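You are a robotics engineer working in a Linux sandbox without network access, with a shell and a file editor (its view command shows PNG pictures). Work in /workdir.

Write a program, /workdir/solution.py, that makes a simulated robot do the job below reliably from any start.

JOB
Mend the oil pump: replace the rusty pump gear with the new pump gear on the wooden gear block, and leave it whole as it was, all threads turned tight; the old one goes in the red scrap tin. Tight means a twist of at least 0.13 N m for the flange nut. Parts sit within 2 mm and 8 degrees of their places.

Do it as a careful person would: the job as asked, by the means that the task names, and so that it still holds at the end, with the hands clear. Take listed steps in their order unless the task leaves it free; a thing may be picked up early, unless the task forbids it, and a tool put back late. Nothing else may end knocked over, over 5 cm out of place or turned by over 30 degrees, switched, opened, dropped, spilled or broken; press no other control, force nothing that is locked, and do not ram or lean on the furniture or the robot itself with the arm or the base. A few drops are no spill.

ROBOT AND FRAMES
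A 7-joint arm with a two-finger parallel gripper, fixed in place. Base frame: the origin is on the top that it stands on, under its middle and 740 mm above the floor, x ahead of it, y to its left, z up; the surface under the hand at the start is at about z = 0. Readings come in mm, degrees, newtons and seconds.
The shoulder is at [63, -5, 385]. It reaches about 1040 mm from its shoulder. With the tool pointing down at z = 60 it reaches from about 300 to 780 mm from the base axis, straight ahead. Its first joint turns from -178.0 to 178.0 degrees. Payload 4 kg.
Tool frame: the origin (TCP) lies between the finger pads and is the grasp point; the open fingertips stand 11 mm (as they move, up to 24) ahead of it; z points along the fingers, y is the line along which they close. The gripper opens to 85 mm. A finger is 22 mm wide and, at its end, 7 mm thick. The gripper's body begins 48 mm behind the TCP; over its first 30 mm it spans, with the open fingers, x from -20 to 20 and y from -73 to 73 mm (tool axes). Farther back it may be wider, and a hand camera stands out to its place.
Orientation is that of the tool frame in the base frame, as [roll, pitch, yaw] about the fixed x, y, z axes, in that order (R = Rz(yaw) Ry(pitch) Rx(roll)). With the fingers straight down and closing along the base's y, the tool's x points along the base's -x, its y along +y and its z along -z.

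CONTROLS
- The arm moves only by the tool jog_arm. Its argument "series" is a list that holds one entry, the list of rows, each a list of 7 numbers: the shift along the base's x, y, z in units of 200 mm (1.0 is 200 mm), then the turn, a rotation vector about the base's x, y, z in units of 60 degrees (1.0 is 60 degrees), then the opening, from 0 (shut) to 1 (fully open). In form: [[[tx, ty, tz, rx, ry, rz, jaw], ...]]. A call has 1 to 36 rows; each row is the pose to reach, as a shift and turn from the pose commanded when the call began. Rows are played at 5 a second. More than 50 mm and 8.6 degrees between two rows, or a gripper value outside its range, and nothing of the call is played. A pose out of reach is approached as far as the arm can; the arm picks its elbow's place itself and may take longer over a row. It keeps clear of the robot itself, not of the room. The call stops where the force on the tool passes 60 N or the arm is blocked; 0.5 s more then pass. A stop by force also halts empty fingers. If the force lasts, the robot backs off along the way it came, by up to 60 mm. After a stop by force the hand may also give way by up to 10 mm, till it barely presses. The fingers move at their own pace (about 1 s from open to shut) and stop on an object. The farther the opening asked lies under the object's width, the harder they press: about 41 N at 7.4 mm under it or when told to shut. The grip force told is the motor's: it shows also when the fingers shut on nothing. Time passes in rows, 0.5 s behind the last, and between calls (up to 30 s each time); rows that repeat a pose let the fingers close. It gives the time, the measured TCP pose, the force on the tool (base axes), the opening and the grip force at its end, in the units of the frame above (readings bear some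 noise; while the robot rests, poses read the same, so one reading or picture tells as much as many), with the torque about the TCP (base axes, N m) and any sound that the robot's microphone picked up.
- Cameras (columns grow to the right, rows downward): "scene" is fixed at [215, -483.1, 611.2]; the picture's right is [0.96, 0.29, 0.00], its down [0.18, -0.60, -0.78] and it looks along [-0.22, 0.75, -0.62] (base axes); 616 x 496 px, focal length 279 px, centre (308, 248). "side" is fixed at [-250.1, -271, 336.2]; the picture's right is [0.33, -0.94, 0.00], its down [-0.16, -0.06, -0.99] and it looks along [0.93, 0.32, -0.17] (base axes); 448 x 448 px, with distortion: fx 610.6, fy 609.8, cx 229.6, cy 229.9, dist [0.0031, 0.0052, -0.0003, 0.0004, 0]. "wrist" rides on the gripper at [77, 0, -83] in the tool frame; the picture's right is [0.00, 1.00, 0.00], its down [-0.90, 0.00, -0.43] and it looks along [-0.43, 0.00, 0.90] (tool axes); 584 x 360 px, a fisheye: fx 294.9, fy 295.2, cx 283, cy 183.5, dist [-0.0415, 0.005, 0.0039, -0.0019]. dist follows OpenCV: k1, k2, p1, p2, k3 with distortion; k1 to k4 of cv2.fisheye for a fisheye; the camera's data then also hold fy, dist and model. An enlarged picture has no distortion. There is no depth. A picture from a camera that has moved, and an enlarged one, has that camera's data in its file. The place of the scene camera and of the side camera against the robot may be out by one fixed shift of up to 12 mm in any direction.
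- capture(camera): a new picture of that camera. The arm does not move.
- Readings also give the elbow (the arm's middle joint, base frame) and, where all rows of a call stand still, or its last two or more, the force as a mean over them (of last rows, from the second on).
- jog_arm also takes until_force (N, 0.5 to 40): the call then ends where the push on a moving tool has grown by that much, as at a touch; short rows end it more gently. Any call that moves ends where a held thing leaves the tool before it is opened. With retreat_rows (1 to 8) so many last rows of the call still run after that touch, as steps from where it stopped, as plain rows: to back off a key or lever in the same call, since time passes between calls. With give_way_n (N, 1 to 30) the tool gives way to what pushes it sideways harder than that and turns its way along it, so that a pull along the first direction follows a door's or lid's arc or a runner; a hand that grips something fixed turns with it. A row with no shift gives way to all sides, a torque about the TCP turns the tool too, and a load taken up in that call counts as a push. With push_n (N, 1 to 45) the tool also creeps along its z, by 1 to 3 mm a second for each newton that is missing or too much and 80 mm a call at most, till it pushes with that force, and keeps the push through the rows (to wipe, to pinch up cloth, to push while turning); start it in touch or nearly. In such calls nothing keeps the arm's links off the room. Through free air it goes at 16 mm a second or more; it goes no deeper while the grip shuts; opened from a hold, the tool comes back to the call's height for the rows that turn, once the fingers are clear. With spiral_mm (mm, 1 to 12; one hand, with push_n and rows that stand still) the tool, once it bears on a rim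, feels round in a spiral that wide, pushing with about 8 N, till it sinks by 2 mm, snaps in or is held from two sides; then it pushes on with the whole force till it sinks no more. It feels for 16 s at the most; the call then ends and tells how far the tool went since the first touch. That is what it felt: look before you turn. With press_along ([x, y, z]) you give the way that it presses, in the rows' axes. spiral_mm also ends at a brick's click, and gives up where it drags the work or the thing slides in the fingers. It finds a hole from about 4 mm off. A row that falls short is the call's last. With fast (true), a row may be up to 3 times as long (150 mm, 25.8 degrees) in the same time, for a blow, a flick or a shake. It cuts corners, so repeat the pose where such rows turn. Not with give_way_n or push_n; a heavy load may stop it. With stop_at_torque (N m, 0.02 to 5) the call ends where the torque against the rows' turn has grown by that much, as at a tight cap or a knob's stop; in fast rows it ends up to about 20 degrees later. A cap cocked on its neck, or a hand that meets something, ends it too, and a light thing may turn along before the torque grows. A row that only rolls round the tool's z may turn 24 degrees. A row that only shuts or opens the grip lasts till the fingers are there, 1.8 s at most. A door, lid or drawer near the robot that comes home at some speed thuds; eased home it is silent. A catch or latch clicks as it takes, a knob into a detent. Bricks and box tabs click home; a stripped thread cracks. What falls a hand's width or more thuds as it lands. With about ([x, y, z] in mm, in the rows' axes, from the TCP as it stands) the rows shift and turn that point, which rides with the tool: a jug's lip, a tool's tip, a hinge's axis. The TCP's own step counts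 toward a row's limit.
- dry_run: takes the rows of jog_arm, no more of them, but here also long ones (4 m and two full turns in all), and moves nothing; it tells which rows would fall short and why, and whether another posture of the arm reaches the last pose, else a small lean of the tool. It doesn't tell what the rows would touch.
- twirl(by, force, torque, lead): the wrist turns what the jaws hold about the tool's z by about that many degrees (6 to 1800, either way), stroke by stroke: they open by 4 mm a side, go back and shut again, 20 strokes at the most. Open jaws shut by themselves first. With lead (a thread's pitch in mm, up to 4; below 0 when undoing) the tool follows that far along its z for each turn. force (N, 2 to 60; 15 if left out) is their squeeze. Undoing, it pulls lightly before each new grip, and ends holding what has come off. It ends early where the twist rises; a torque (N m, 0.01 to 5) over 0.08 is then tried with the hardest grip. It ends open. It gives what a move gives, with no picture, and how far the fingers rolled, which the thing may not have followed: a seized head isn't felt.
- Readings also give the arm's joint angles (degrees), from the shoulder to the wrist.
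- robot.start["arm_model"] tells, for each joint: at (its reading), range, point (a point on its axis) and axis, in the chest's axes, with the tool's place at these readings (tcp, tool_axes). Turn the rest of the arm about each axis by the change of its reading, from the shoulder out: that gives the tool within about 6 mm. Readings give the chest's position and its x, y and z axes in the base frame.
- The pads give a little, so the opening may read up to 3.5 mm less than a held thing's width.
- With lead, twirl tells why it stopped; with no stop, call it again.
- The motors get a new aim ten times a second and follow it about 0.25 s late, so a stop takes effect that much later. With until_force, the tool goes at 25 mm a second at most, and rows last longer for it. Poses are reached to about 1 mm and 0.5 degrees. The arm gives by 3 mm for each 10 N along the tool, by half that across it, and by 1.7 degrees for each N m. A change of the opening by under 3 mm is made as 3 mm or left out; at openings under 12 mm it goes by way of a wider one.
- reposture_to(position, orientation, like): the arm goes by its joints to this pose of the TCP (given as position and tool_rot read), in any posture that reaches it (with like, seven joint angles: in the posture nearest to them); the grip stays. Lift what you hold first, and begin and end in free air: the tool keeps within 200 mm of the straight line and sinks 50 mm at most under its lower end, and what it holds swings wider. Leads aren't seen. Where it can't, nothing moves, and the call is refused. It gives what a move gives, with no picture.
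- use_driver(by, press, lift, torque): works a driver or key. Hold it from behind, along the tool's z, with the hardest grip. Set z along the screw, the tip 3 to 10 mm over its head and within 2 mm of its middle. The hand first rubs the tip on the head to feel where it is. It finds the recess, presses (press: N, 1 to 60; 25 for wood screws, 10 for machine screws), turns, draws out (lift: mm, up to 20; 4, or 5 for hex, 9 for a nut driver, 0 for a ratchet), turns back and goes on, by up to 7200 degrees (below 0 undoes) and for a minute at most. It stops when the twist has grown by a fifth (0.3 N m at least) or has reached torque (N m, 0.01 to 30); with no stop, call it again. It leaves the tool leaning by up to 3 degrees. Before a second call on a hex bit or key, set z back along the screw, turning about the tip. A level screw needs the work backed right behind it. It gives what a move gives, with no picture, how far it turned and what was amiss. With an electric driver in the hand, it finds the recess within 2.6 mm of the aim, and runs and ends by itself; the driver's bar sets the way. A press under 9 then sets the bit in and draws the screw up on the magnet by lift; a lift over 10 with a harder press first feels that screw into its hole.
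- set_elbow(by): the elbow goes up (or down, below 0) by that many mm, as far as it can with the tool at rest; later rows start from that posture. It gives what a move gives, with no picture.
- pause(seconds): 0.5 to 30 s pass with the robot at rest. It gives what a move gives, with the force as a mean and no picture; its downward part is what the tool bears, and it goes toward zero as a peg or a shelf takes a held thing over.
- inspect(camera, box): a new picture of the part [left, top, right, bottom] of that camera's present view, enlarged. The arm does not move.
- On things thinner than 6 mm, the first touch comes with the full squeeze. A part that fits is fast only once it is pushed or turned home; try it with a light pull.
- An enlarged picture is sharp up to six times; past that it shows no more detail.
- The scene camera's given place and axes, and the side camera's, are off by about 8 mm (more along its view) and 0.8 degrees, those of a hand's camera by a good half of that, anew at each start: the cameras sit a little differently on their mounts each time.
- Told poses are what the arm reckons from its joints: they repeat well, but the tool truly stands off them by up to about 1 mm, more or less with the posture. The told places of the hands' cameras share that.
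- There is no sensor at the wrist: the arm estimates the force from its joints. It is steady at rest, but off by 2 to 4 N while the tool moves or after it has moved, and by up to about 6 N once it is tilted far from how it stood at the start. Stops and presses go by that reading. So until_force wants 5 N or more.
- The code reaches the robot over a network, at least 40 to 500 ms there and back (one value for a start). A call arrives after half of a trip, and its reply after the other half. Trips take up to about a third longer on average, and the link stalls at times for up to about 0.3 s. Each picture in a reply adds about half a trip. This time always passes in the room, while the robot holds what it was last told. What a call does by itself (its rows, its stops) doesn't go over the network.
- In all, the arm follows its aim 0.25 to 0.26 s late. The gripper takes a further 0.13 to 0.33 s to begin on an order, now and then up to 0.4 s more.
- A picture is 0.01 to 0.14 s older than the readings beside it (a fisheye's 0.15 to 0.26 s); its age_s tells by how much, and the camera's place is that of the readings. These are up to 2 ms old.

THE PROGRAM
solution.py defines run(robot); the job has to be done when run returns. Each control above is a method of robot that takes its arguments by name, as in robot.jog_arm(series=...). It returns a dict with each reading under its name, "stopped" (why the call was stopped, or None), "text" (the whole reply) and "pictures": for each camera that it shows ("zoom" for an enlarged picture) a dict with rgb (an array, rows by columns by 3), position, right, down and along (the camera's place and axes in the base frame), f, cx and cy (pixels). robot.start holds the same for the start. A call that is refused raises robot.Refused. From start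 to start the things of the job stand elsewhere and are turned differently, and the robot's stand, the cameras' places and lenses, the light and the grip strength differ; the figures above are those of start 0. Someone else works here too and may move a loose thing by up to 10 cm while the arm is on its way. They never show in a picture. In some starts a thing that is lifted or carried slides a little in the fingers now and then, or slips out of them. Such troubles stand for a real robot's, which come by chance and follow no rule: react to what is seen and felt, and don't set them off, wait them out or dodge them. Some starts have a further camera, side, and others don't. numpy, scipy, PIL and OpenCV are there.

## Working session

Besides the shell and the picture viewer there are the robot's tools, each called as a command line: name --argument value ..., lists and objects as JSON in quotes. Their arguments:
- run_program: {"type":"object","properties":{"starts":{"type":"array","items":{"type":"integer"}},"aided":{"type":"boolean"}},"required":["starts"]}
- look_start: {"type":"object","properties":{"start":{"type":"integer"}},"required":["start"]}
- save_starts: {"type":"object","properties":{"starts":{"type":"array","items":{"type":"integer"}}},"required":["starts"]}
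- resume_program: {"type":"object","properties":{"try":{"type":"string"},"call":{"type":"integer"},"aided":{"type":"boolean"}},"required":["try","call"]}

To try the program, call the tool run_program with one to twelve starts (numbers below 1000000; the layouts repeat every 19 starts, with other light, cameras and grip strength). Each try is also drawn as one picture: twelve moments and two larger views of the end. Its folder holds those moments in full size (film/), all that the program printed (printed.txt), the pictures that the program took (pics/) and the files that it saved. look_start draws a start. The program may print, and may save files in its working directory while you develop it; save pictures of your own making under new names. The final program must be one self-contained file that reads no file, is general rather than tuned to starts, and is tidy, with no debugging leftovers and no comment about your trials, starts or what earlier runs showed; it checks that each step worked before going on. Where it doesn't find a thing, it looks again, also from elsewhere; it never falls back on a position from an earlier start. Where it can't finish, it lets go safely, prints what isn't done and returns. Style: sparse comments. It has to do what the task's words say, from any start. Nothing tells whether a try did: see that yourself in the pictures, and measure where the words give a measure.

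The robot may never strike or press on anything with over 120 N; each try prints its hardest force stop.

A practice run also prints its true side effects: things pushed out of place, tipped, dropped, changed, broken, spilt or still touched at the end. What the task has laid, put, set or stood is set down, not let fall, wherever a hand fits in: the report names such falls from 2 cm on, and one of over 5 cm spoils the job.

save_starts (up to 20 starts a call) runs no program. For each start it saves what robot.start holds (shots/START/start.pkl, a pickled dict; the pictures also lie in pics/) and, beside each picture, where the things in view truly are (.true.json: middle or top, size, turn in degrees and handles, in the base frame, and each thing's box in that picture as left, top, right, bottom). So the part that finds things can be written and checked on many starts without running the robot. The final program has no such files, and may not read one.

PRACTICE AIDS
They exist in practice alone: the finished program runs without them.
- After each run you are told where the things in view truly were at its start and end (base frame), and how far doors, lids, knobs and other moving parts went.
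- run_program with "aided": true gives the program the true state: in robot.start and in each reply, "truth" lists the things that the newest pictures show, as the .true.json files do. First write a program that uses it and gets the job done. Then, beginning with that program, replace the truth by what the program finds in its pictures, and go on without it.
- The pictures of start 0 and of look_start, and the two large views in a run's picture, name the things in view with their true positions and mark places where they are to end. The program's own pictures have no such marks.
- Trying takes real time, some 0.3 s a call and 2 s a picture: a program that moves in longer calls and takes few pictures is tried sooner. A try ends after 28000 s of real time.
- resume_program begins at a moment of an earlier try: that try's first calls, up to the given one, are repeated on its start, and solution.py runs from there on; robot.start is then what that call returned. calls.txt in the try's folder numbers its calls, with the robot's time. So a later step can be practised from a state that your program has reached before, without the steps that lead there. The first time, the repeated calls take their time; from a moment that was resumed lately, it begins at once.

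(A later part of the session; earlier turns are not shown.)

View /workdir/v/a.png

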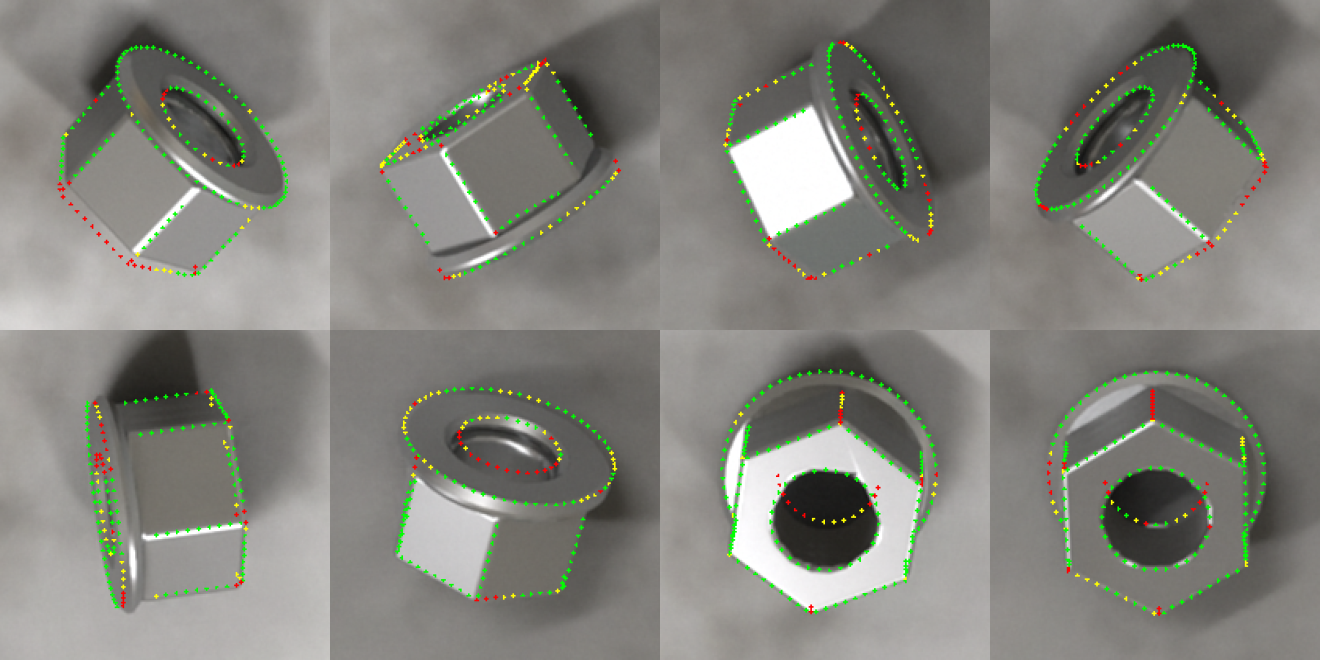

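```bash
cd /workdir && ls && wc -l p[0-9]_*.py
```

```text
aided.py
bak
build.py
dev.py
ed.py
exp.py
gv.py
lib0.py
lib1.py
ll.py
logs.py
mont.py
moved.py
p1_base.py
p2_vision.py
p3_parts.py
p4_arm.py
p5_table.py
p6_bench.py
p7_hand.py
p8_job.py
pic.py
pics
replay.py
rp.py
runs
shim.py
shots
solution.py
start0
t1.py
t10.py
t11.py
t12.py
t13.py
t14.py
t15.py
t16.py
t17.py
t18.py
t2.py
t3.py
t4.py
t5.py
t6.py
t7.py
t8.py
t9.py
tr.sh
traced.py
tt.sh
v
   95 p1_base.py
  308 p2_vision.py
  227 p3_parts.py
  143 p4_arm.py
   65 p5_table.py
  209 p6_bench.py
  263 p7_hand.py
  217 p8_job.py
 1527 total
```

```bash
cd /workdir && cat p1_base.py p2_vision.py
```

```text
"""Mend the oil pump: take it apart, swap the rusty gear for the new one, and rebuild it."""
import itertools
from collections import namedtuple
from functools import cached_property

import cv2
import numpy as np
from scipy import ndimage
from scipy.spatial.transform import Rotation

UP = np.array([0.0, 0.0, 1.0])
EYE = np.eye(3)
OPEN = 85.0


class Trouble(Exception):
    """The job cannot go on."""


# ---------------------------------------------------------------- geometry

def wrap(angle, period=360):
    return (angle + period / 2) % period - period / 2


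def unit(angle):
    return np.array([np.cos(np.radians(angle)), np.sin(np.radians(angle)), 0.0])


def heading(v):
    return float(np.degrees(np.arctan2(v[1], v[0])))


def flat(p, z=0.0):
    return np.array([p[0], p[1], z], float)


def norm(v):
    return np.linalg.norm(v, axis=-1)


def turn(v):
    return Rotation.from_rotvec(np.asarray(v, float), degrees=True).as_matrix()


def rotvec(R):
    return Rotation.from_matrix(R).as_rotvec(degrees=True)


def spin(angle):
    return turn(angle * UP)


def lean(axis):
    return float(np.degrees(np.arccos(np.clip(axis[2], -1, 1))))


def down(yaw):
    """Tool axes with the fingers straight down and the camera on the side of yaw."""
    return np.column_stack([unit(yaw), unit(yaw - 90), -UP])


def blurred(image, sigma):
    return cv2.GaussianBlur(np.float32(image), (0, 0), sigma)


def grid(*axes):
    return np.stack(np.meshgrid(*axes, indexing="ij"), -1).reshape(-1, len(axes)).astype(float)


def box_points(low, high, step):
    return grid(*[np.linspace(a, b, int(np.ceil((b - a) / step)) + 1) for a, b in zip(low, high)])


class Pose(namedtuple("Pose", "p R")):
    def __matmul__(self, other):
        return Pose(self.at(other.p), self.R @ other.R)

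    def at(self, points):
        return np.asarray(points, float) @ self.R.T + self.p

    def shifted(self, shift):
        return Pose(self.p + shift, self.R)

    @property
    def inv(self):
        return Pose(-self.R.T @ self.p, self.R.T)

    @property
    def yaw(self):
        return heading(self.R[:, 0])

    @property
    def axis(self):
        return self.R[:, 2]


# ---------------------------------------------------------------- shapes

def circle(radius, x=0.0, y=0.0, corners=40, start=0.0):
    a = np.radians(start + np.arange(corners) * 360 / corners)
    return np.column_stack([x + radius * np.cos(a), y + radius * np.sin(a)])


def rounded(length, width, radius):
    a = np.radians(np.linspace(0, 90, 7))
    quarter = np.column_stack([length / 2 + radius * (np.cos(a) - 1), width / 2 + radius * (np.sin(a) - 1)])
    return np.vstack([quarter, quarter[::-1] * [-1, 1], -quarter, quarter[::-1] * [1, -1]])


class Shape:
    """A solid made of prisms, with the edges that a camera sees of it."""
    CELL = 0.5

    def __init__(self, half, low, high, spacing):
        self.corner = np.array([-half[0] - 1.0, -half[1] - 1.0, low - 1.0])
        size = np.array([2 * half[0], 2 * half[1], high - low]) + 2
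        self.solid = np.zeros(np.ceil(size / self.CELL).astype(int), bool)
        self.spacing = spacing
        self.points, self.tangents = np.zeros((0, 3)), np.zeros((0, 3))
        self.cylinders = []
        self.hull = np.zeros((0, 3))

    def fill(self, outline, z0, z1, solid=True):
        mask = np.zeros(self.solid.shape[:2], np.uint8)
        cells = (outline - self.corner[:2]) / self.CELL - 0.5
        cv2.fillPoly(mask, [np.round(cells[:, ::-1] * 16).astype(np.int32)], 1, shift=4)
        mask = (cv2.erode if solid else cv2.dilate)(mask, np.ones((3, 3), np.uint8))
        k0, k1 = ((np.array([z0 + 0.4, z1 - 0.4]) - self.corner[2]) / self.CELL).round().astype(int)
        self.solid[mask > 0, max(k0 - 2 * (not solid), 0):k1 + 2 * (not solid)] = solid
        if solid:
            self.hull = np.vstack([self.hull] + [np.c_[outline, np.full(len(outline), z)] for z in (z0, z1)])

    @cached_property
    def skin(self):
        coarse = self.solid[::2, ::2, ::2]
        return (np.argwhere(coarse & ~ndimage.binary_erosion(coarse)) * 2 + 0.5) * self.CELL + self.corner

    def stroke(self, path):
        path = np.asarray(path, float)
        steps = np.diff(path, axis=0)
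        ends = np.r_[0, np.cumsum(norm(steps))]
        count = max(1, round(ends[-1] / self.spacing))
        along = (np.arange(count) + 0.5) * ends[-1] / count
        i = np.searchsorted(ends, along) - 1
        tangents = steps[i] / norm(steps[i])[:, None]
        self.points = np.vstack([self.points, path[i] + tangents * (along - ends[i])[:, None]])
        self.tangents = np.vstack([self.tangents, tangents])

    def ring(self, outline, *heights):
        for z in heights:
            self.stroke([(x, y, z) for x, y in np.vstack([outline, outline[:1]])])

    def cylinder(self, radius, z0, z1, x=0.0):
        self.fill(circle(radius, x), z0, z1)
        self.cylinders.append((x, radius, np.arange(z0 + 1, z1 - 0.5, self.spacing)))

    def edges(self, eye, most):
        """Edge points and their directions that are in sight from eye (own frame)."""
        points, tangents = [self.points], [self.tangents]
        for x, radius, heights in self.cylinders:
            d = eye[:2] - (x, 0)
            if norm(d) > 3 * radius:
                for side in (-1, 1):
                    foot = radius * unit(heading(d) + side * np.degrees(np.arccos(radius / norm(d)))) + (x, 0, 0)
                    points.append(foot + heights[:, None] * UP)
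                    tangents.append(np.tile(UP, (len(heights), 1)))
        some = slice(None, None, len(self.points) // (2 * most) + 1)
        points, tangents = np.vstack(points)[some], np.vstack(tangents)[some]
        rays = (eye - points) / norm(eye - points)[:, None]
        probes = points[:, None] + rays[:, None] * (0.8 + np.arange(30) ** 1.22)[:, None]
        cells = np.clip(((probes - self.corner) / self.CELL).astype(int), 0, np.array(self.solid.shape) - 1)
        seen = ~self.solid[cells[..., 0], cells[..., 1], cells[..., 2]].any(1)
        seen &= np.abs((rays * tangents).sum(1)) < 0.96
        return points[seen], tangents[seen]


# ---------------------------------------------------------------- pictures

def finger_tip(width):
    """How far the fingertips stand ahead of the TCP."""
    return 24.3 - 57.15 * (1 - np.sqrt(1 - (width / 114.3 - 0.103) ** 2))


def finger_boxes(width):
    """Boxes (tool frame) round the pad, the finger and the links on the +y side."""
    y, z = width / 2, finger_tip(width)
    return [((-11, y, z - 38), (11, y + 7, z)),
            ((-8, y + 7, z - 45), (8, y + 15, z - 3)),
            ((-20, y, z - 60), (20, y + 30, z - 36)),
            ((-20, min(y, 12), -85), (20, max(y + 32, 62), z - 55))]


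class View:
    """A picture with its camera and its field of edge directions."""

    def __init__(self, picture, mount=None, tool=None, width=None):
        self.rgb = np.asarray(picture["rgb"])
        self.lens = {k: v for k, v in picture.items() if k != "rgb"}
        axes = np.column_stack([picture["right"], picture["down"], picture["along"]])
        self.told = Pose(np.array(picture["position"], float) if tool is None else tool.p,
                         Rotation.from_matrix(axes).as_matrix())
        self.camera = self.told if mount is None else self.told @ mount
        self.clear = np.ones(self.rgb.shape[:2], np.uint8)
        if tool is not None:
            self.hide_fingers(tool, width)
        self.fields = {}

    def hide_fingers(self, tool, width):
        for (low, high), side in itertools.product(finger_boxes(width), (1, -1)):
            pixels = self.project(tool.at(box_points(low, high, 15) * (1, side, 1)))
            cv2.fillConvexPoly(self.clear, cv2.convexHull(np.clip(pixels, -5000, 5000).astype(np.int32)), 0)
        self.clear = cv2.erode(self.clear, np.ones((9, 9), np.uint8))

    def project(self, points):
        return np.stack(lens_pixels(self.lens, *np.moveaxis(self.camera.inv.at(points), -1, 0)), -1)

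    def scale(self, point):
        """Pixels per mm at a point."""
        return self.lens["f"] / max(self.camera.inv.at(point)[2], 20.0)

    def sample(self, image, pixels):
        table = np.atleast_2d(pixels).astype(np.float32)
        values = cv2.remap(image, table.reshape(-1, *table.shape[-2:]), None, cv2.INTER_LINEAR)
        return values.reshape(pixels.shape[:-1] + image.shape[2:])

    def shows(self, pixels):
        h, w = self.clear.shape
        u, v = np.moveaxis(np.clip(pixels, -1, 9999).round().astype(int), -1, 0)
        return (u > 2) & (v > 2) & (u < w - 3) & (v < h - 3) & (self.clear[v.clip(0, h - 1), u.clip(0, w - 1)] > 0)

    def field(self, blur):
        """Edge direction as a double-angle vector whose length saturates at 1."""
        blur = round(blur * 2) / 2
        if blur not in self.fields:
            if "tensor" not in self.fields:
                image = cv2.GaussianBlur(np.log(self.rgb.astype(np.float32) + 25), (0, 0), 1.0)
                gx, gy = (cv2.Sobel(image, cv2.CV_32F, *d, scale=1 / 8) for d in ((1, 0), (0, 1)))
                self.fields["tensor"] = np.dstack([(gx * gx - gy * gy).sum(2), 2 * (gx * gy).sum(2),
                                                   (gx * gx + gy * gy).sum(2)]) * self.clear[..., None]
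            tensor = cv2.GaussianBlur(self.fields["tensor"], (0, 0), max(blur, 0.5))
            power = tensor[..., 2]
            floor = 2 * np.median(power[self.clear > 0]) + 2 * cv2.GaussianBlur(power, (0, 0), 2 * blur + 3) ** 0.5 * 0.012
            self.fields[blur] = tensor[..., :2] / (power + floor + 1e-5)[..., None]
        return self.fields[blur]

    def outline(self, shape, pose, most=1000):
        """Edge points of a shape at a pose: place, pixel and normal in the picture."""
        points, tangents = shape.edges(pose.inv.at(self.camera.p), most)
        points = pose.at(points)
        pixels = self.project(points)
        along = self.project(points + 0.2 * tangents @ pose.R.T) - pixels
        return points, pixels, along[:, ::-1] * (-1, 1) / (norm(along)[:, None] + 1e-9)

    def colours(self):
        """Colours with the cast of the light taken out, as logarithms."""
        if "colours" not in self.fields:
            image = np.log(cv2.GaussianBlur(self.rgb.astype(np.float32), (0, 0), 0.8) + 6)
            tint = image - image.mean(2, keepdims=True)
            lit = (self.clear > 0) & (image.mean(2) > 3.6)
            self.fields["colours"] = image - np.median(tint[lit] if lit.any() else tint[0], axis=0)
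        return self.fields["colours"]

    def tinted(self, points, test):
        """Which points show a colour that passes a test of its red, green and blue logarithms."""
        pixels = self.project(points)
        return test(*np.moveaxis(self.sample(self.colours(), pixels), -1, 0)) & self.shows(pixels)


def green(r, g, b):
    return (g - r > 0.25) & (g > b)


def red(r, g, b):
    return (r - g > 0.55) & (g - b < 0.25)


def lens_pixels(lens, x, y, z):
    if lens.get("model") == "fisheye":
        r = np.hypot(x, y) + 1e-6
        t = np.arctan2(r, z)
        k = t * (1 + sum(float(c) * t ** (2 * i + 2) for i, c in enumerate(lens["dist"]))) / r
    else:
        k = 1 / np.maximum(z, 1e-3)
    return (x * k * float(lens["f"]) + float(lens["cx"] - 0.5),
            y * k * float(lens.get("fy", lens["f"])) + float(lens["cy"] - 0.5))


def doubled(normals):
    return np.column_stack([normals[:, 0] ** 2 - normals[:, 1] ** 2, 2 * normals[:, 0] * normals[:, 1]])


def edge_gaps(view, shape, pose, reach):
    """For each edge point: the gap (mm) to the likeliest edge in the picture, its weight and its gradient."""
    points, pixels, normals = view.outline(shape, pose)
    seen = view.shows(pixels)
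    points, pixels, normals = points[seen], pixels[seen], normals[seen]
    if len(points) < 8:
        return np.zeros((0, 3)), np.zeros((0, 3)), np.zeros(0), np.zeros(0)
    scale = view.scale(pose.p)
    span = max(2.0, reach * scale)
    steps = np.arange(-np.ceil(2 * span) - 1, np.ceil(2 * span) + 2)
    profile = (view.sample(view.field(1), pixels[:, None] + normals[:, None] * steps[:, None])
               * doubled(normals)[:, None]).sum(2)
    left, mid, right = profile[:, :-2], profile[:, 1:-1], profile[:, 2:]
    merit = mid * ((mid >= left) & (mid > right)) * np.exp(-0.5 * (steps[1:-1] / span) ** 2)
    best = np.arange(len(points)), merit.argmax(1)
    bend = np.minimum(left[best] + right[best] - 2 * mid[best], -1e-6)
    gaps = steps[1:-1][best[1]] + np.clip(0.5 * (left[best] - right[best]) / bend, -0.5, 0.5)
    slopes = np.column_stack([((view.project(points + 0.1 * d) - pixels) * normals).sum(1) for d in EYE]) * 10
    return points, slopes / scale, gaps / scale, np.clip(merit[best], 0, 1) ** 2


def agreement(views, shape, pose):
    """How well the pictures bear out a shape at a pose: about 0 for chance, 1 at best."""
    total, count, wanted = 0.0, 0, 0
    for view in views:
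        _, pixels, normals = view.outline(shape, pose)
        seen = view.shows(pixels)
        if seen.any():
            field = view.field(max(1.0, 0.2 * view.scale(pose.p)))
            total += (view.sample(field, pixels[seen]) * doubled(normals[seen])).sum()
        count, wanted = count + seen.sum(), wanted + len(seen)
    return total / max(count, 0.4 * wanted, 1)


def patch(centre, half, step, axes=EYE[:2]):
    """A square of points round a centre."""
    offsets = np.arange(-round(half / step), round(half / step) + 1) * step
    return (grid(offsets, offsets) @ axes + centre).reshape(len(offsets), -1, 3)


def stack(places, heights):
    return np.concatenate([places + z * UP for z in heights], axis=1)


def best_of(rated, count=None):
    return sorted(rated, key=lambda item: -item[0])[:count]


def search(views, shape, turns, places, most=140):
    """The likeliest pose of a shape for each turn among a patch of places, with its score; best first."""
    centre, blur = places.mean((0, 1)), 0.6 * norm(np.diff(places[:, 0], axis=0)).min()
    shifts = (places - centre).reshape(-1, 3)
    found = []
    for R in turns:
        pose, total, count = Pose(centre, R), np.zeros(len(shifts)), 1
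        for view in views:
            points, _, normals = view.outline(shape, pose, most)
            if len(points):
                local, moved = np.float32(view.camera.inv.at(points)), np.float32(shifts @ view.camera.R)
                pixels = lens_pixels(view.lens, *[moved[:, i, None] + local[:, i] for i in range(3)])
                field = cv2.remap(view.field(max(1.0, blur * view.scale(centre))), *pixels, cv2.INTER_LINEAR)
                total += field.reshape(len(shifts), -1) @ np.float32(doubled(normals)).ravel()
                count += len(points)
        best = total.argmax()
        found.append((total[best] / count, pose.shifted(shifts[best])))
    return best_of(found)


def fit(views, shape, pose, slack, axes=EYE, reach=2.0):
    """Pull a shape's edges onto the pictures; slack: play in mm and degrees along and about axes."""
    start, stiffness = pose, 1 / np.maximum(np.asarray(slack, float), 1e-3) ** 2
    for span in np.geomspace(reach, 0.35, 9):
        moved = np.r_[(pose.p - start.p) @ axes, rotvec(pose.R @ start.R.T) @ axes]
        normal, push = np.diag(stiffness), -stiffness * moved
        for view in views:
            points, slopes, gaps, weights = edge_gaps(view, shape, pose, span)
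            rows = np.hstack([slopes @ axes, np.radians(np.cross(points - pose.p, slopes)) @ axes])
            weighted = rows.T * weights / (0.3 + span * span)
            normal, push = normal + weighted @ rows, push + weighted @ gaps
        step = np.linalg.solve(normal, push)
        pose = Pose(pose.p + axes @ step[:3], turn(axes @ step[3:]) @ pose.R)
    return pose


def calibrate(views, shape, pose, mount):
    """Find an upright shape's place and the hand camera's mount together."""
    nominal = mount
    turns, places = [spin(pose.yaw + a) for a in (-2, 0, 2)], stack(patch(pose.p, 24, 1.5), range(-20, 21, 4))
    seen = np.concatenate([search([view], shape, turns, places)[0][1].p for view in views])
    rows = np.vstack([np.c_[EYE[:, :2], -view.camera.R] for view in views])
    weights = np.ones(len(seen))
    for _ in range(6):
        solution = np.linalg.lstsq(rows * weights[:, None], seen * weights, rcond=None)[0]
        weights = np.repeat(1 / (2 + norm((seen - rows @ solution).reshape(-1, 3))), 3)
    pose, mount = Pose(flat(solution), pose.R), mount @ Pose(solution[2:], EYE)
    stiffness = 1 / np.array([100, 100, 1e-3, 1e-3, 1e-3, 100, 6, 6, 6, 0.6, 0.6, 0.6]) ** 2
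    for span in np.geomspace(3, 0.35, 14):
        error = nominal.inv @ mount
        normal, push = np.diag(stiffness), -stiffness * np.r_[np.zeros(6), error.p, rotvec(error.R)]
        for view in views:
            camera = view.camera = view.told @ mount
            points, slopes, gaps, weights = edge_gaps(view, shape, pose, span)
            rows = np.hstack([slopes, np.radians(np.cross(points - pose.p, slopes)), -slopes @ camera.R,
                              -np.radians(np.cross(points - camera.p, slopes)) @ camera.R])
            weighted = rows.T * weights / (0.3 + span * span)
            normal, push = normal + weighted @ rows, push + weighted @ gaps
        step = np.linalg.solve(normal, push)
        pose, mount = Pose(pose.p + step[:3], spin(step[5]) @ pose.R), mount @ Pose(step[6:9], turn(step[9:]))
    for view in views:
        view.camera = view.told @ mount
    return pose, mount
```

```bash
cd /workdir && cat p3_parts.py p4_arm.py
```

```text
# ---------------------------------------------------------------- the pump and its parts

STUD_X, GEAR_X = 56.0, 18.0
GEAR_Z, PLATE_Z, COVER_Z, NUT_Z, STUD_TOP = 42.0, 54.5, 57.0, 76.0, 92.0
PITCH = 1.5
LID = rounded(140, 55.8, 16.3)


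def base_shape():
    shape = Shape((96, 51), 0, STUD_TOP, 2.5)
    shape.fill(rounded(190, 100, 1), 0, 10)
    shape.ring(rounded(190, 100, 1), 10)
    shape.fill(rounded(140, 50.8, 17), 10, 52)
    shape.ring(rounded(140, 50.8, 17), 10.1)
    for x in (-STUD_X, STUD_X):
        shape.fill(circle(5, x), 52, STUD_TOP)
        shape.ring(circle(3.8, x), STUD_TOP)
    return shape


def add_cover(shape, z):
    shape.fill(LID, z, z + 19)
    shape.ring(LID, z + 19)
    for x in (-GEAR_X, GEAR_X):
        shape.fill(circle(10, x), z + 19, z + 23)
        shape.ring(circle(10, x), z + 23)
        shape.ring(circle(11.4, x), z + 19)
    return shape


def whole_pump_shape():
    shape = add_cover(base_shape(), COVER_Z)
    shape.fill(LID, 52, COVER_Z)
    for x in (-STUD_X, STUD_X):
        shape.fill(circle(10, x), NUT_Z, NUT_Z + 12)
    return shape


def open_pump_shape():
    shape = base_shape()
    shape.ring(rounded(140, 50.8, 17), 52)
    for side in (-1, 1):
        shape.stroke([side * (21.7 * unit(a) + (GEAR_X, 0, 0)) + 52 * UP for a in range(-140, 141, 10)])
    return shape


def cover_shape():
    shape = add_cover(Shape((71, 29), 0, 23, 2.5), 0)
    for x in (-STUD_X, STUD_X):
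        shape.ring(circle(5.8, x), 19)
    return shape


def plate_shape():
    shape = Shape((71, 29), -2.5, 2.5, 2.5)
    shape.fill(LID, -2.5, 2.5)
    shape.ring(LID, -2.5, 2.5)
    for x, radius in ((-STUD_X, 5.9), (-GEAR_X, 7.5), (GEAR_X, 7.5), (STUD_X, 5.9)):
        shape.fill(circle(radius, x), -2.5, 2.5, solid=False)
        shape.ring(circle(radius, x), -2.5, 2.5)
    return shape


def nut_shape():
    shape, hexagon = Shape((11, 11), 0, 12, 1.0), circle(9.55, corners=6)
    shape.fill(circle(10.4), 0, 2)
    shape.ring(circle(10.4), 0)
    shape.fill(hexagon, 2, 12)
    shape.ring(hexagon, 12)
    for x, y in hexagon:
        shape.stroke([(x, y, 3), (x, y, 12)])
    shape.fill(circle(5), 0, 12, solid=False)
    shape.ring(circle(5), 0, 12)
    return shape


def gear_teeth():
    flank = np.array([(12.3, 1.2, 0), (16.5, 1.2, 0), (20.9, 0.2, 0)])
    tooth = np.vstack([flank * (1, -1, 1), flank[::-1], 12.3 * unit(18)])
    return np.vstack([tooth @ spin(a).T for a in range(0, 360, 36)])[:, :2]


def gear_face_shape():
    """The upper end of a gear: all that shows of it in its pocket."""
    shape = Shape((21, 21), -28, 28, 1.5)
    shape.fill(gear_teeth(), -10, 10)
    shape.ring(gear_teeth(), 10)
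    shape.cylinder(6.5, 10, 28)
    shape.ring(circle(5.5), 28)
    return shape


def gear_shape():
    shape = gear_face_shape()
    shape.ring(gear_teeth(), -10)
    for a in range(0, 360, 36):
        shape.stroke([20.9 * unit(a) + z * UP for z in (-10, 10)])
    shape.cylinder(6.5, -28, -10)
    shape.ring(circle(5.5), -28)
    shape.ring(circle(6.5), -10, 10)
    return shape


def tin_shape():
    shape = Shape((61, 51), 0, 35, 3.0)
    shape.fill(rounded(121, 101, 10), 0, 35)
    shape.fill(rounded(112, 92, 7), 5, 35, solid=False)
    shape.ring(rounded(120, 100, 10), 34)
    shape.ring(rounded(114, 94, 7), 35)
    return shape


def grounded(shape, R):
    """The pose in which a shape so turned touches the table."""
    return Pose(-(shape.hull @ R[2]).min() * UP, R)


def tipped(tilts, yaws, rolls=(0,)):
    return [spin(yaw) @ turn((0, tilt, 0)) @ spin(roll) for tilt in tilts for yaw in yaws for roll in rolls]


def attitudes(step, most, rolls):
    """Rotations that lean an axis every way, by up to most degrees, and roll about it."""
    return [turn(tilt * unit(way)) @ spin(roll) for tilt in range(0, most + 1, step) for roll in rolls
            for way in np.linspace(0, 360, max(1, round(360 * unit(tilt)[1] / step)), endpoint=False)]


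# tool: the tool's pose in the part's frame; true: the grip holds the part as it is to be fitted
Grip = namedtuple("Grip", "tool width true cost")


class Part:
    """A loose part. Its pose is sure once it has been seen there and not let go or lost since.

    plain: the agreement at which it counts as seen; room: discs of bare table that it needs;
    rests, odd_rests, perches: how it may be turned on the flat, against other things and over its seat;
    stages: the leans at which it stays put; anchors: where a makeshift grip may take it.
    """

    def __init__(self, name, shape, pose, seat):
        self.name, self.shape, self.pose, self.seat = name, shape, pose, seat
        self.sure = pose is not None
        self.size = norm(shape.hull).max()
        self.step = np.clip(self.size / 16, 1.3, 3.5)

    def facing_up(self, pose):
        """The same pose, told with the upper end up, or else towards the arm, if both ends are alike."""
        flip = self.ends_alike and pose.axis @ (UP - 0.25 * unit(heading(pose.p))) < 0
        return Pose(pose.p, pose.R @ turn((180, 0, 0))) if flip else pose

    def true_grip(self, x, tips, yaw):
        return Grip(Pose(np.array([x, 0, tips + finger_tip(self.width)]), down(yaw)), self.width, True, abs(x))

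    def makeshift_grips(self, pose):
        """Grips on a part that lies badly or in a tight spot."""
        for yaw, pitch, bank in itertools.product(self.grip_yaws(pose), range(-45, 46, 15), self.banks):
            R = pose.R.T @ spin(yaw) @ turn((bank, pitch, 0)) @ down(0)
            points = self.shape.skin[::len(self.shape.skin) // 4000 + 1] @ R
            for anchor, side, depth in itertools.product(self.anchors, (0, -6, 6), self.depths):
                tips = np.asarray(anchor) @ R + (side, 0, depth)
                span = pinch(points - tips)
                if span is not None:
                    width = span[1] - span[0]
                    tool = Pose(R @ (tips + (0, np.mean(span), -finger_tip(width))), R)
                    cost = 2 * lean(-R[:, 2]) + abs(anchor[0]) + abs(side) + abs(bank) - 2 * depth + width / 2
                    yield Grip(tool, width, False, cost)


def pinch(points):
    """Where pads would stop on points (in tool axes, from the fingertips); None if they would not hold."""
    x, _, z = points.T
    between = points[(np.abs(x) < 12.5) & (z < 1.5)]
    if len(between) < 20 or z[np.abs(x) < 22].min() < -34:
        return None
    span = between[:, 1].min(), between[:, 1].max()
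    padded = between[(np.abs(between[:, 0]) < 9.5) & (between[:, 2] < -1.5)]
    contacts = [padded[np.abs(padded[:, 1] - y) < 0.9, ::2] for y in span]
    if min(map(len, contacts)) and norm(contacts[0].mean(0) - contacts[1].mean(0)) < 0.3 * np.ptp(span) < 21:
        return span
    return None


class Lid(Part):
    """The cover or the wear plate, gripped across its width."""
    width, plain, room, stages = 56, 0.48, ((-45, 42), (0, 58), (45, 42)), (0,)
    rests, odd_rests = tipped([0], range(0, 180, 5)), attitudes(15, 60, range(0, 180, 7))
    perches, banks, depths = attitudes(5, 15, [0]), (0, -15, 15, -30, 30), (3, 6, 9, 13, 18)

    def __init__(self, name, shape, seat, tips, ends_alike):
        super().__init__(name, shape, seat, seat)
        self.tips, self.ends_alike = tips, ends_alike
        self.anchors = [(x, 0, shape.hull[:, 2].mean()) for x in (0, 18, -18, 36, -36, 48, -48)]

    def grips(self, pose):
        return [self.true_grip(x, self.tips, yaw) for x in (0, 10, -10, 20, -20, 30, -30) for yaw in (0, 180)]

    def grip_yaws(self, pose):
        return pose.yaw, pose.yaw + 180


class Round(Part):
    banks, depths = (0,), (1, 3, 5, 7)

    def grip_yaws(self, pose):
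        return np.arange(0, 360, 30) + (heading(pose.axis) if 10 < lean(pose.axis) < 170 else pose.yaw)


class Gear(Round):
    """Gripped by the upper end of its shaft."""
    width, plain, room, stages, ends_alike = 13, 0.35, ((0, 50),), (0, 53, 90), True
    rests = tipped([0], range(0, 36, 6)) + tipped([53], range(0, 360, 10), [18]) + tipped([90], range(0, 180, 10), [18])
    odd_rests, perches = attitudes(13, 91, (0, 12, 24)), attitudes(9, 27, (0, 9, 18, 27))
    anchors = [(0, 0, z) for z in (23, 0, -23)] + [15 * unit(a) for a in range(0, 360, 60)]

    def grips(self, pose):
        return [self.true_grip(0, 13, yaw) for yaw in range(0, 360, 18)]


class Nut(Round):
    """Gripped by its hexagon, above the flange."""
    width, plain, room, stages, ends_alike = 17, 0.42, ((0, 38),), (0, 15, 30, 101, 120), False
    rests = tipped((0, 180), range(0, 60, 10)) + tipped([98], range(0, 360, 12), (0, 30))
    odd_rests, perches = attitudes(20, 180, (0, 20, 40)), attitudes(10, 20, (0, 15, 30, 45))
    anchors = [(0, 0, 6)]

    def grips(self, pose):
        return [self.true_grip(0, 4, yaw) for yaw in range(30, 360, 60)]
# ---------------------------------------------------------------- arm and hand camera

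class Slipped(Exception):
    """The held part has left the fingers."""


def tilt_and_yaw(R):
    axis = np.cross(-UP, R[:, 2])
    tilt = axis / max(norm(axis), 1e-9) * lean(-R[:, 2])
    return tilt, heading((turn(-tilt) @ R)[:, 0])


def between(start, goal, step=38.0):
    shift, rotation = goal.p - start.p, rotvec(goal.R @ start.R.T)
    count = int(np.ceil(max(1, norm(shift) / step, norm(rotation) / 8)))
    return [Pose(start.p + shift * t, turn(rotation * t) @ start.R) for t in np.arange(1, count + 1) / count]


class Arm:
    """Turns absolute poses into the robot's rows, which count from the commanded pose (aim)."""

    def __init__(self, robot):
        self.robot = robot
        self.hub = flat(robot.start["arm_model"]["point"][0])
        self.held_width = None
        self.read(robot.start, reset=True)
        self.jaw = OPEN

    def read(self, reply, reset=False):
        self.reply, self.width = reply, reply["width"]
        self.pose = Pose(np.array(reply["position"], float),
                         Rotation.from_euler("xyz", reply["tool_rot"], degrees=True).as_matrix())
        if reset:
            self.aim = self.pose
        if self.held_width and ("left the tool" in (reply["stopped"] or "") or self.width < 0.6 * self.held_width):
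            self.held_width = None
            raise Slipped
        return reply

    def rows(self, poses, jaws):
        return [[[float(v) for v in (*(pose.p - self.aim.p) / 200, *rotvec(pose.R @ self.aim.R.T) / 60, jaw / OPEN)]
                 for pose, jaw in zip(poses, jaws)]]

    def play(self, poses, jaw=None, **guards):
        """Run through poses; False if the call was stopped on the way."""
        jaws = np.broadcast_to(self.jaw if jaw is None else jaw, len(poses))
        for i in range(0, len(poses), 36):
            reply = self.robot.jog_arm(series=self.rows(poses[i:i + 36], jaws[i:i + 36]), **guards)
            self.aim, self.jaw = poses[i:i + 36][-1], jaws[i:i + 36][-1]
            if self.read(reply, reset=bool(reply["stopped"]))["stopped"]:
                return False
        return True

    def fly(self, poses, jaw=None):
        """Run through poses in free air, and keep the aim in step with the readings."""
        jaws = np.broadcast_to(self.jaw if jaw is None else jaw, len(poses))
        if not self.play(poses + poses[-1:], np.r_[jaws, jaws[-1]]):
            raise Trouble("the arm was stopped on its way")
        share = 1.0 if norm(self.pose.p - self.aim.p) > 3 else 0.3
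        self.aim = Pose(self.aim.p + share * (self.pose.p - self.aim.p),
                        turn(share * rotvec(self.pose.R @ self.aim.R.T)) @ self.aim.R)

    def feel(self, goal, force=7):
        """Go straight to goal; False if something was touched first."""
        return self.play(between(self.aim, goal, 15), until_force=force)

    def spiral(self):
        """Feel round for the hole under what the tool bears on."""
        self.read(self.robot.jog_arm(series=self.rows([self.aim] * 2, [self.jaw] * 2), push_n=8, spiral_mm=3), reset=True)

    def grip(self, width):
        self.held_width = None
        self.play([self.aim], width)

    def bearing(self, point):
        return heading(point - self.hub)

    def radius(self, point):
        return norm(point[..., :2] - self.hub[:2])

    def within_reach(self, point):
        far = np.interp(point[2], (140, 220, 330), (725, 700, 650))
        return self.hub + np.clip(self.radius(point), 285, far) * unit(self.bearing(point)) + point[2] * UP

    def roll(self, pose):
        """About where the last joint stands at a pose."""
        return wrap(tilt_and_yaw(pose.R)[1] - self.bearing(pose.p))

    def reaches(self, *poses):
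        return "would fall short" not in self.robot.dry_run(series=self.rows(poses, [self.jaw] * len(poses)))

    def arc(self, start, goal):
        """Poses round the arm's foot that never wind the wrist past its stop."""
        joint = self.reply["joint angles"][6]
        ends = np.array([[self.bearing(pose.p), self.radius(pose.p), pose.p[2], self.roll(pose), *tilt_and_yaw(pose.R)[0]]
                         for pose in (start, goal)])
        ends[0, 3] = joint + wrap(ends[0, 3] - joint)
        span = ends[1] - ends[0]
        length = norm([np.radians(span[0]) * ends[:, 1].max(), span[1], span[2]])
        count = int(np.ceil(max(1, length / 38, (abs(span[0] + span[3]) + norm(span[4:])) / 8)))
        return [Pose(self.hub + radius * unit(bearing) + z * UP, turn(tilt) @ down(bearing + roll))
                for bearing, radius, z, roll, *tilt in np.linspace(*ends, count + 1)[1:]]

    def travel(self, goal, level, jaw=None, rise=38):
        """Up to level, across, and down to goal."""
        start, end = (Pose(flat(pose.p, max(level, pose.p[2])), pose.R) for pose in (self.aim, goal))
        if level > 200:
            start = Pose(self.within_reach(start.p), start.R)
        lift = between(self.aim, start, rise) if start.p[2] > self.aim.p[2] + 0.5 else []
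        path = self.arc(start, end) + (between(end, goal) if end.p[2] > goal.p[2] else [])
        self.fly(lift + path, [self.jaw] * len(lift) + [self.jaw if jaw is None else jaw] * len(path))


class Eye:
    """The hand camera, hung on the tool pose that the arm tells."""

    def __init__(self, arm):
        self.arm = arm
        self.wide = View(arm.robot.start["pictures"]["wrist"])
        self.seat = arm.pose.inv @ self.wide.camera
        self.mount = Pose(self.wide.camera.R.T @ (self.wide.camera.p - arm.pose.p), EYE)

    def view(self, reply, name):
        return View(reply["pictures"][name], self.mount, self.arm.pose, self.arm.width)

    def capture(self):
        return self.view(self.arm.robot.capture(camera="wrist"), "wrist")

    def zoom(self, centre, half):
        size = np.array(self.wide.rgb.shape[1::-1])
        low = np.clip(centre - half, 0, np.maximum(size - 2 * half, 0))
        box = [int(v) for v in (*low, *np.minimum(low + 2 * half, size))]
        return self.view(self.arm.robot.inspect(camera="wrist", box=box), "zoom")

    def look(self, point, radius):
        """An enlarged view of a ball of that radius."""
        self.wide.camera = Pose(self.arm.pose.p, self.arm.pose.R @ self.seat.R) @ self.mount
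        half = self.wide.lens["f"] * np.arctan(radius / norm(point - self.wide.camera.p))
        return self.zoom(self.wide.project(point), max(half, 49))

    def tiles(self):
        size = np.array(self.wide.rgb.shape[1::-1])
        return [self.zoom(size / 2 + shift, 100) for shift in grid((-92, 92), (-80, 80))]
```

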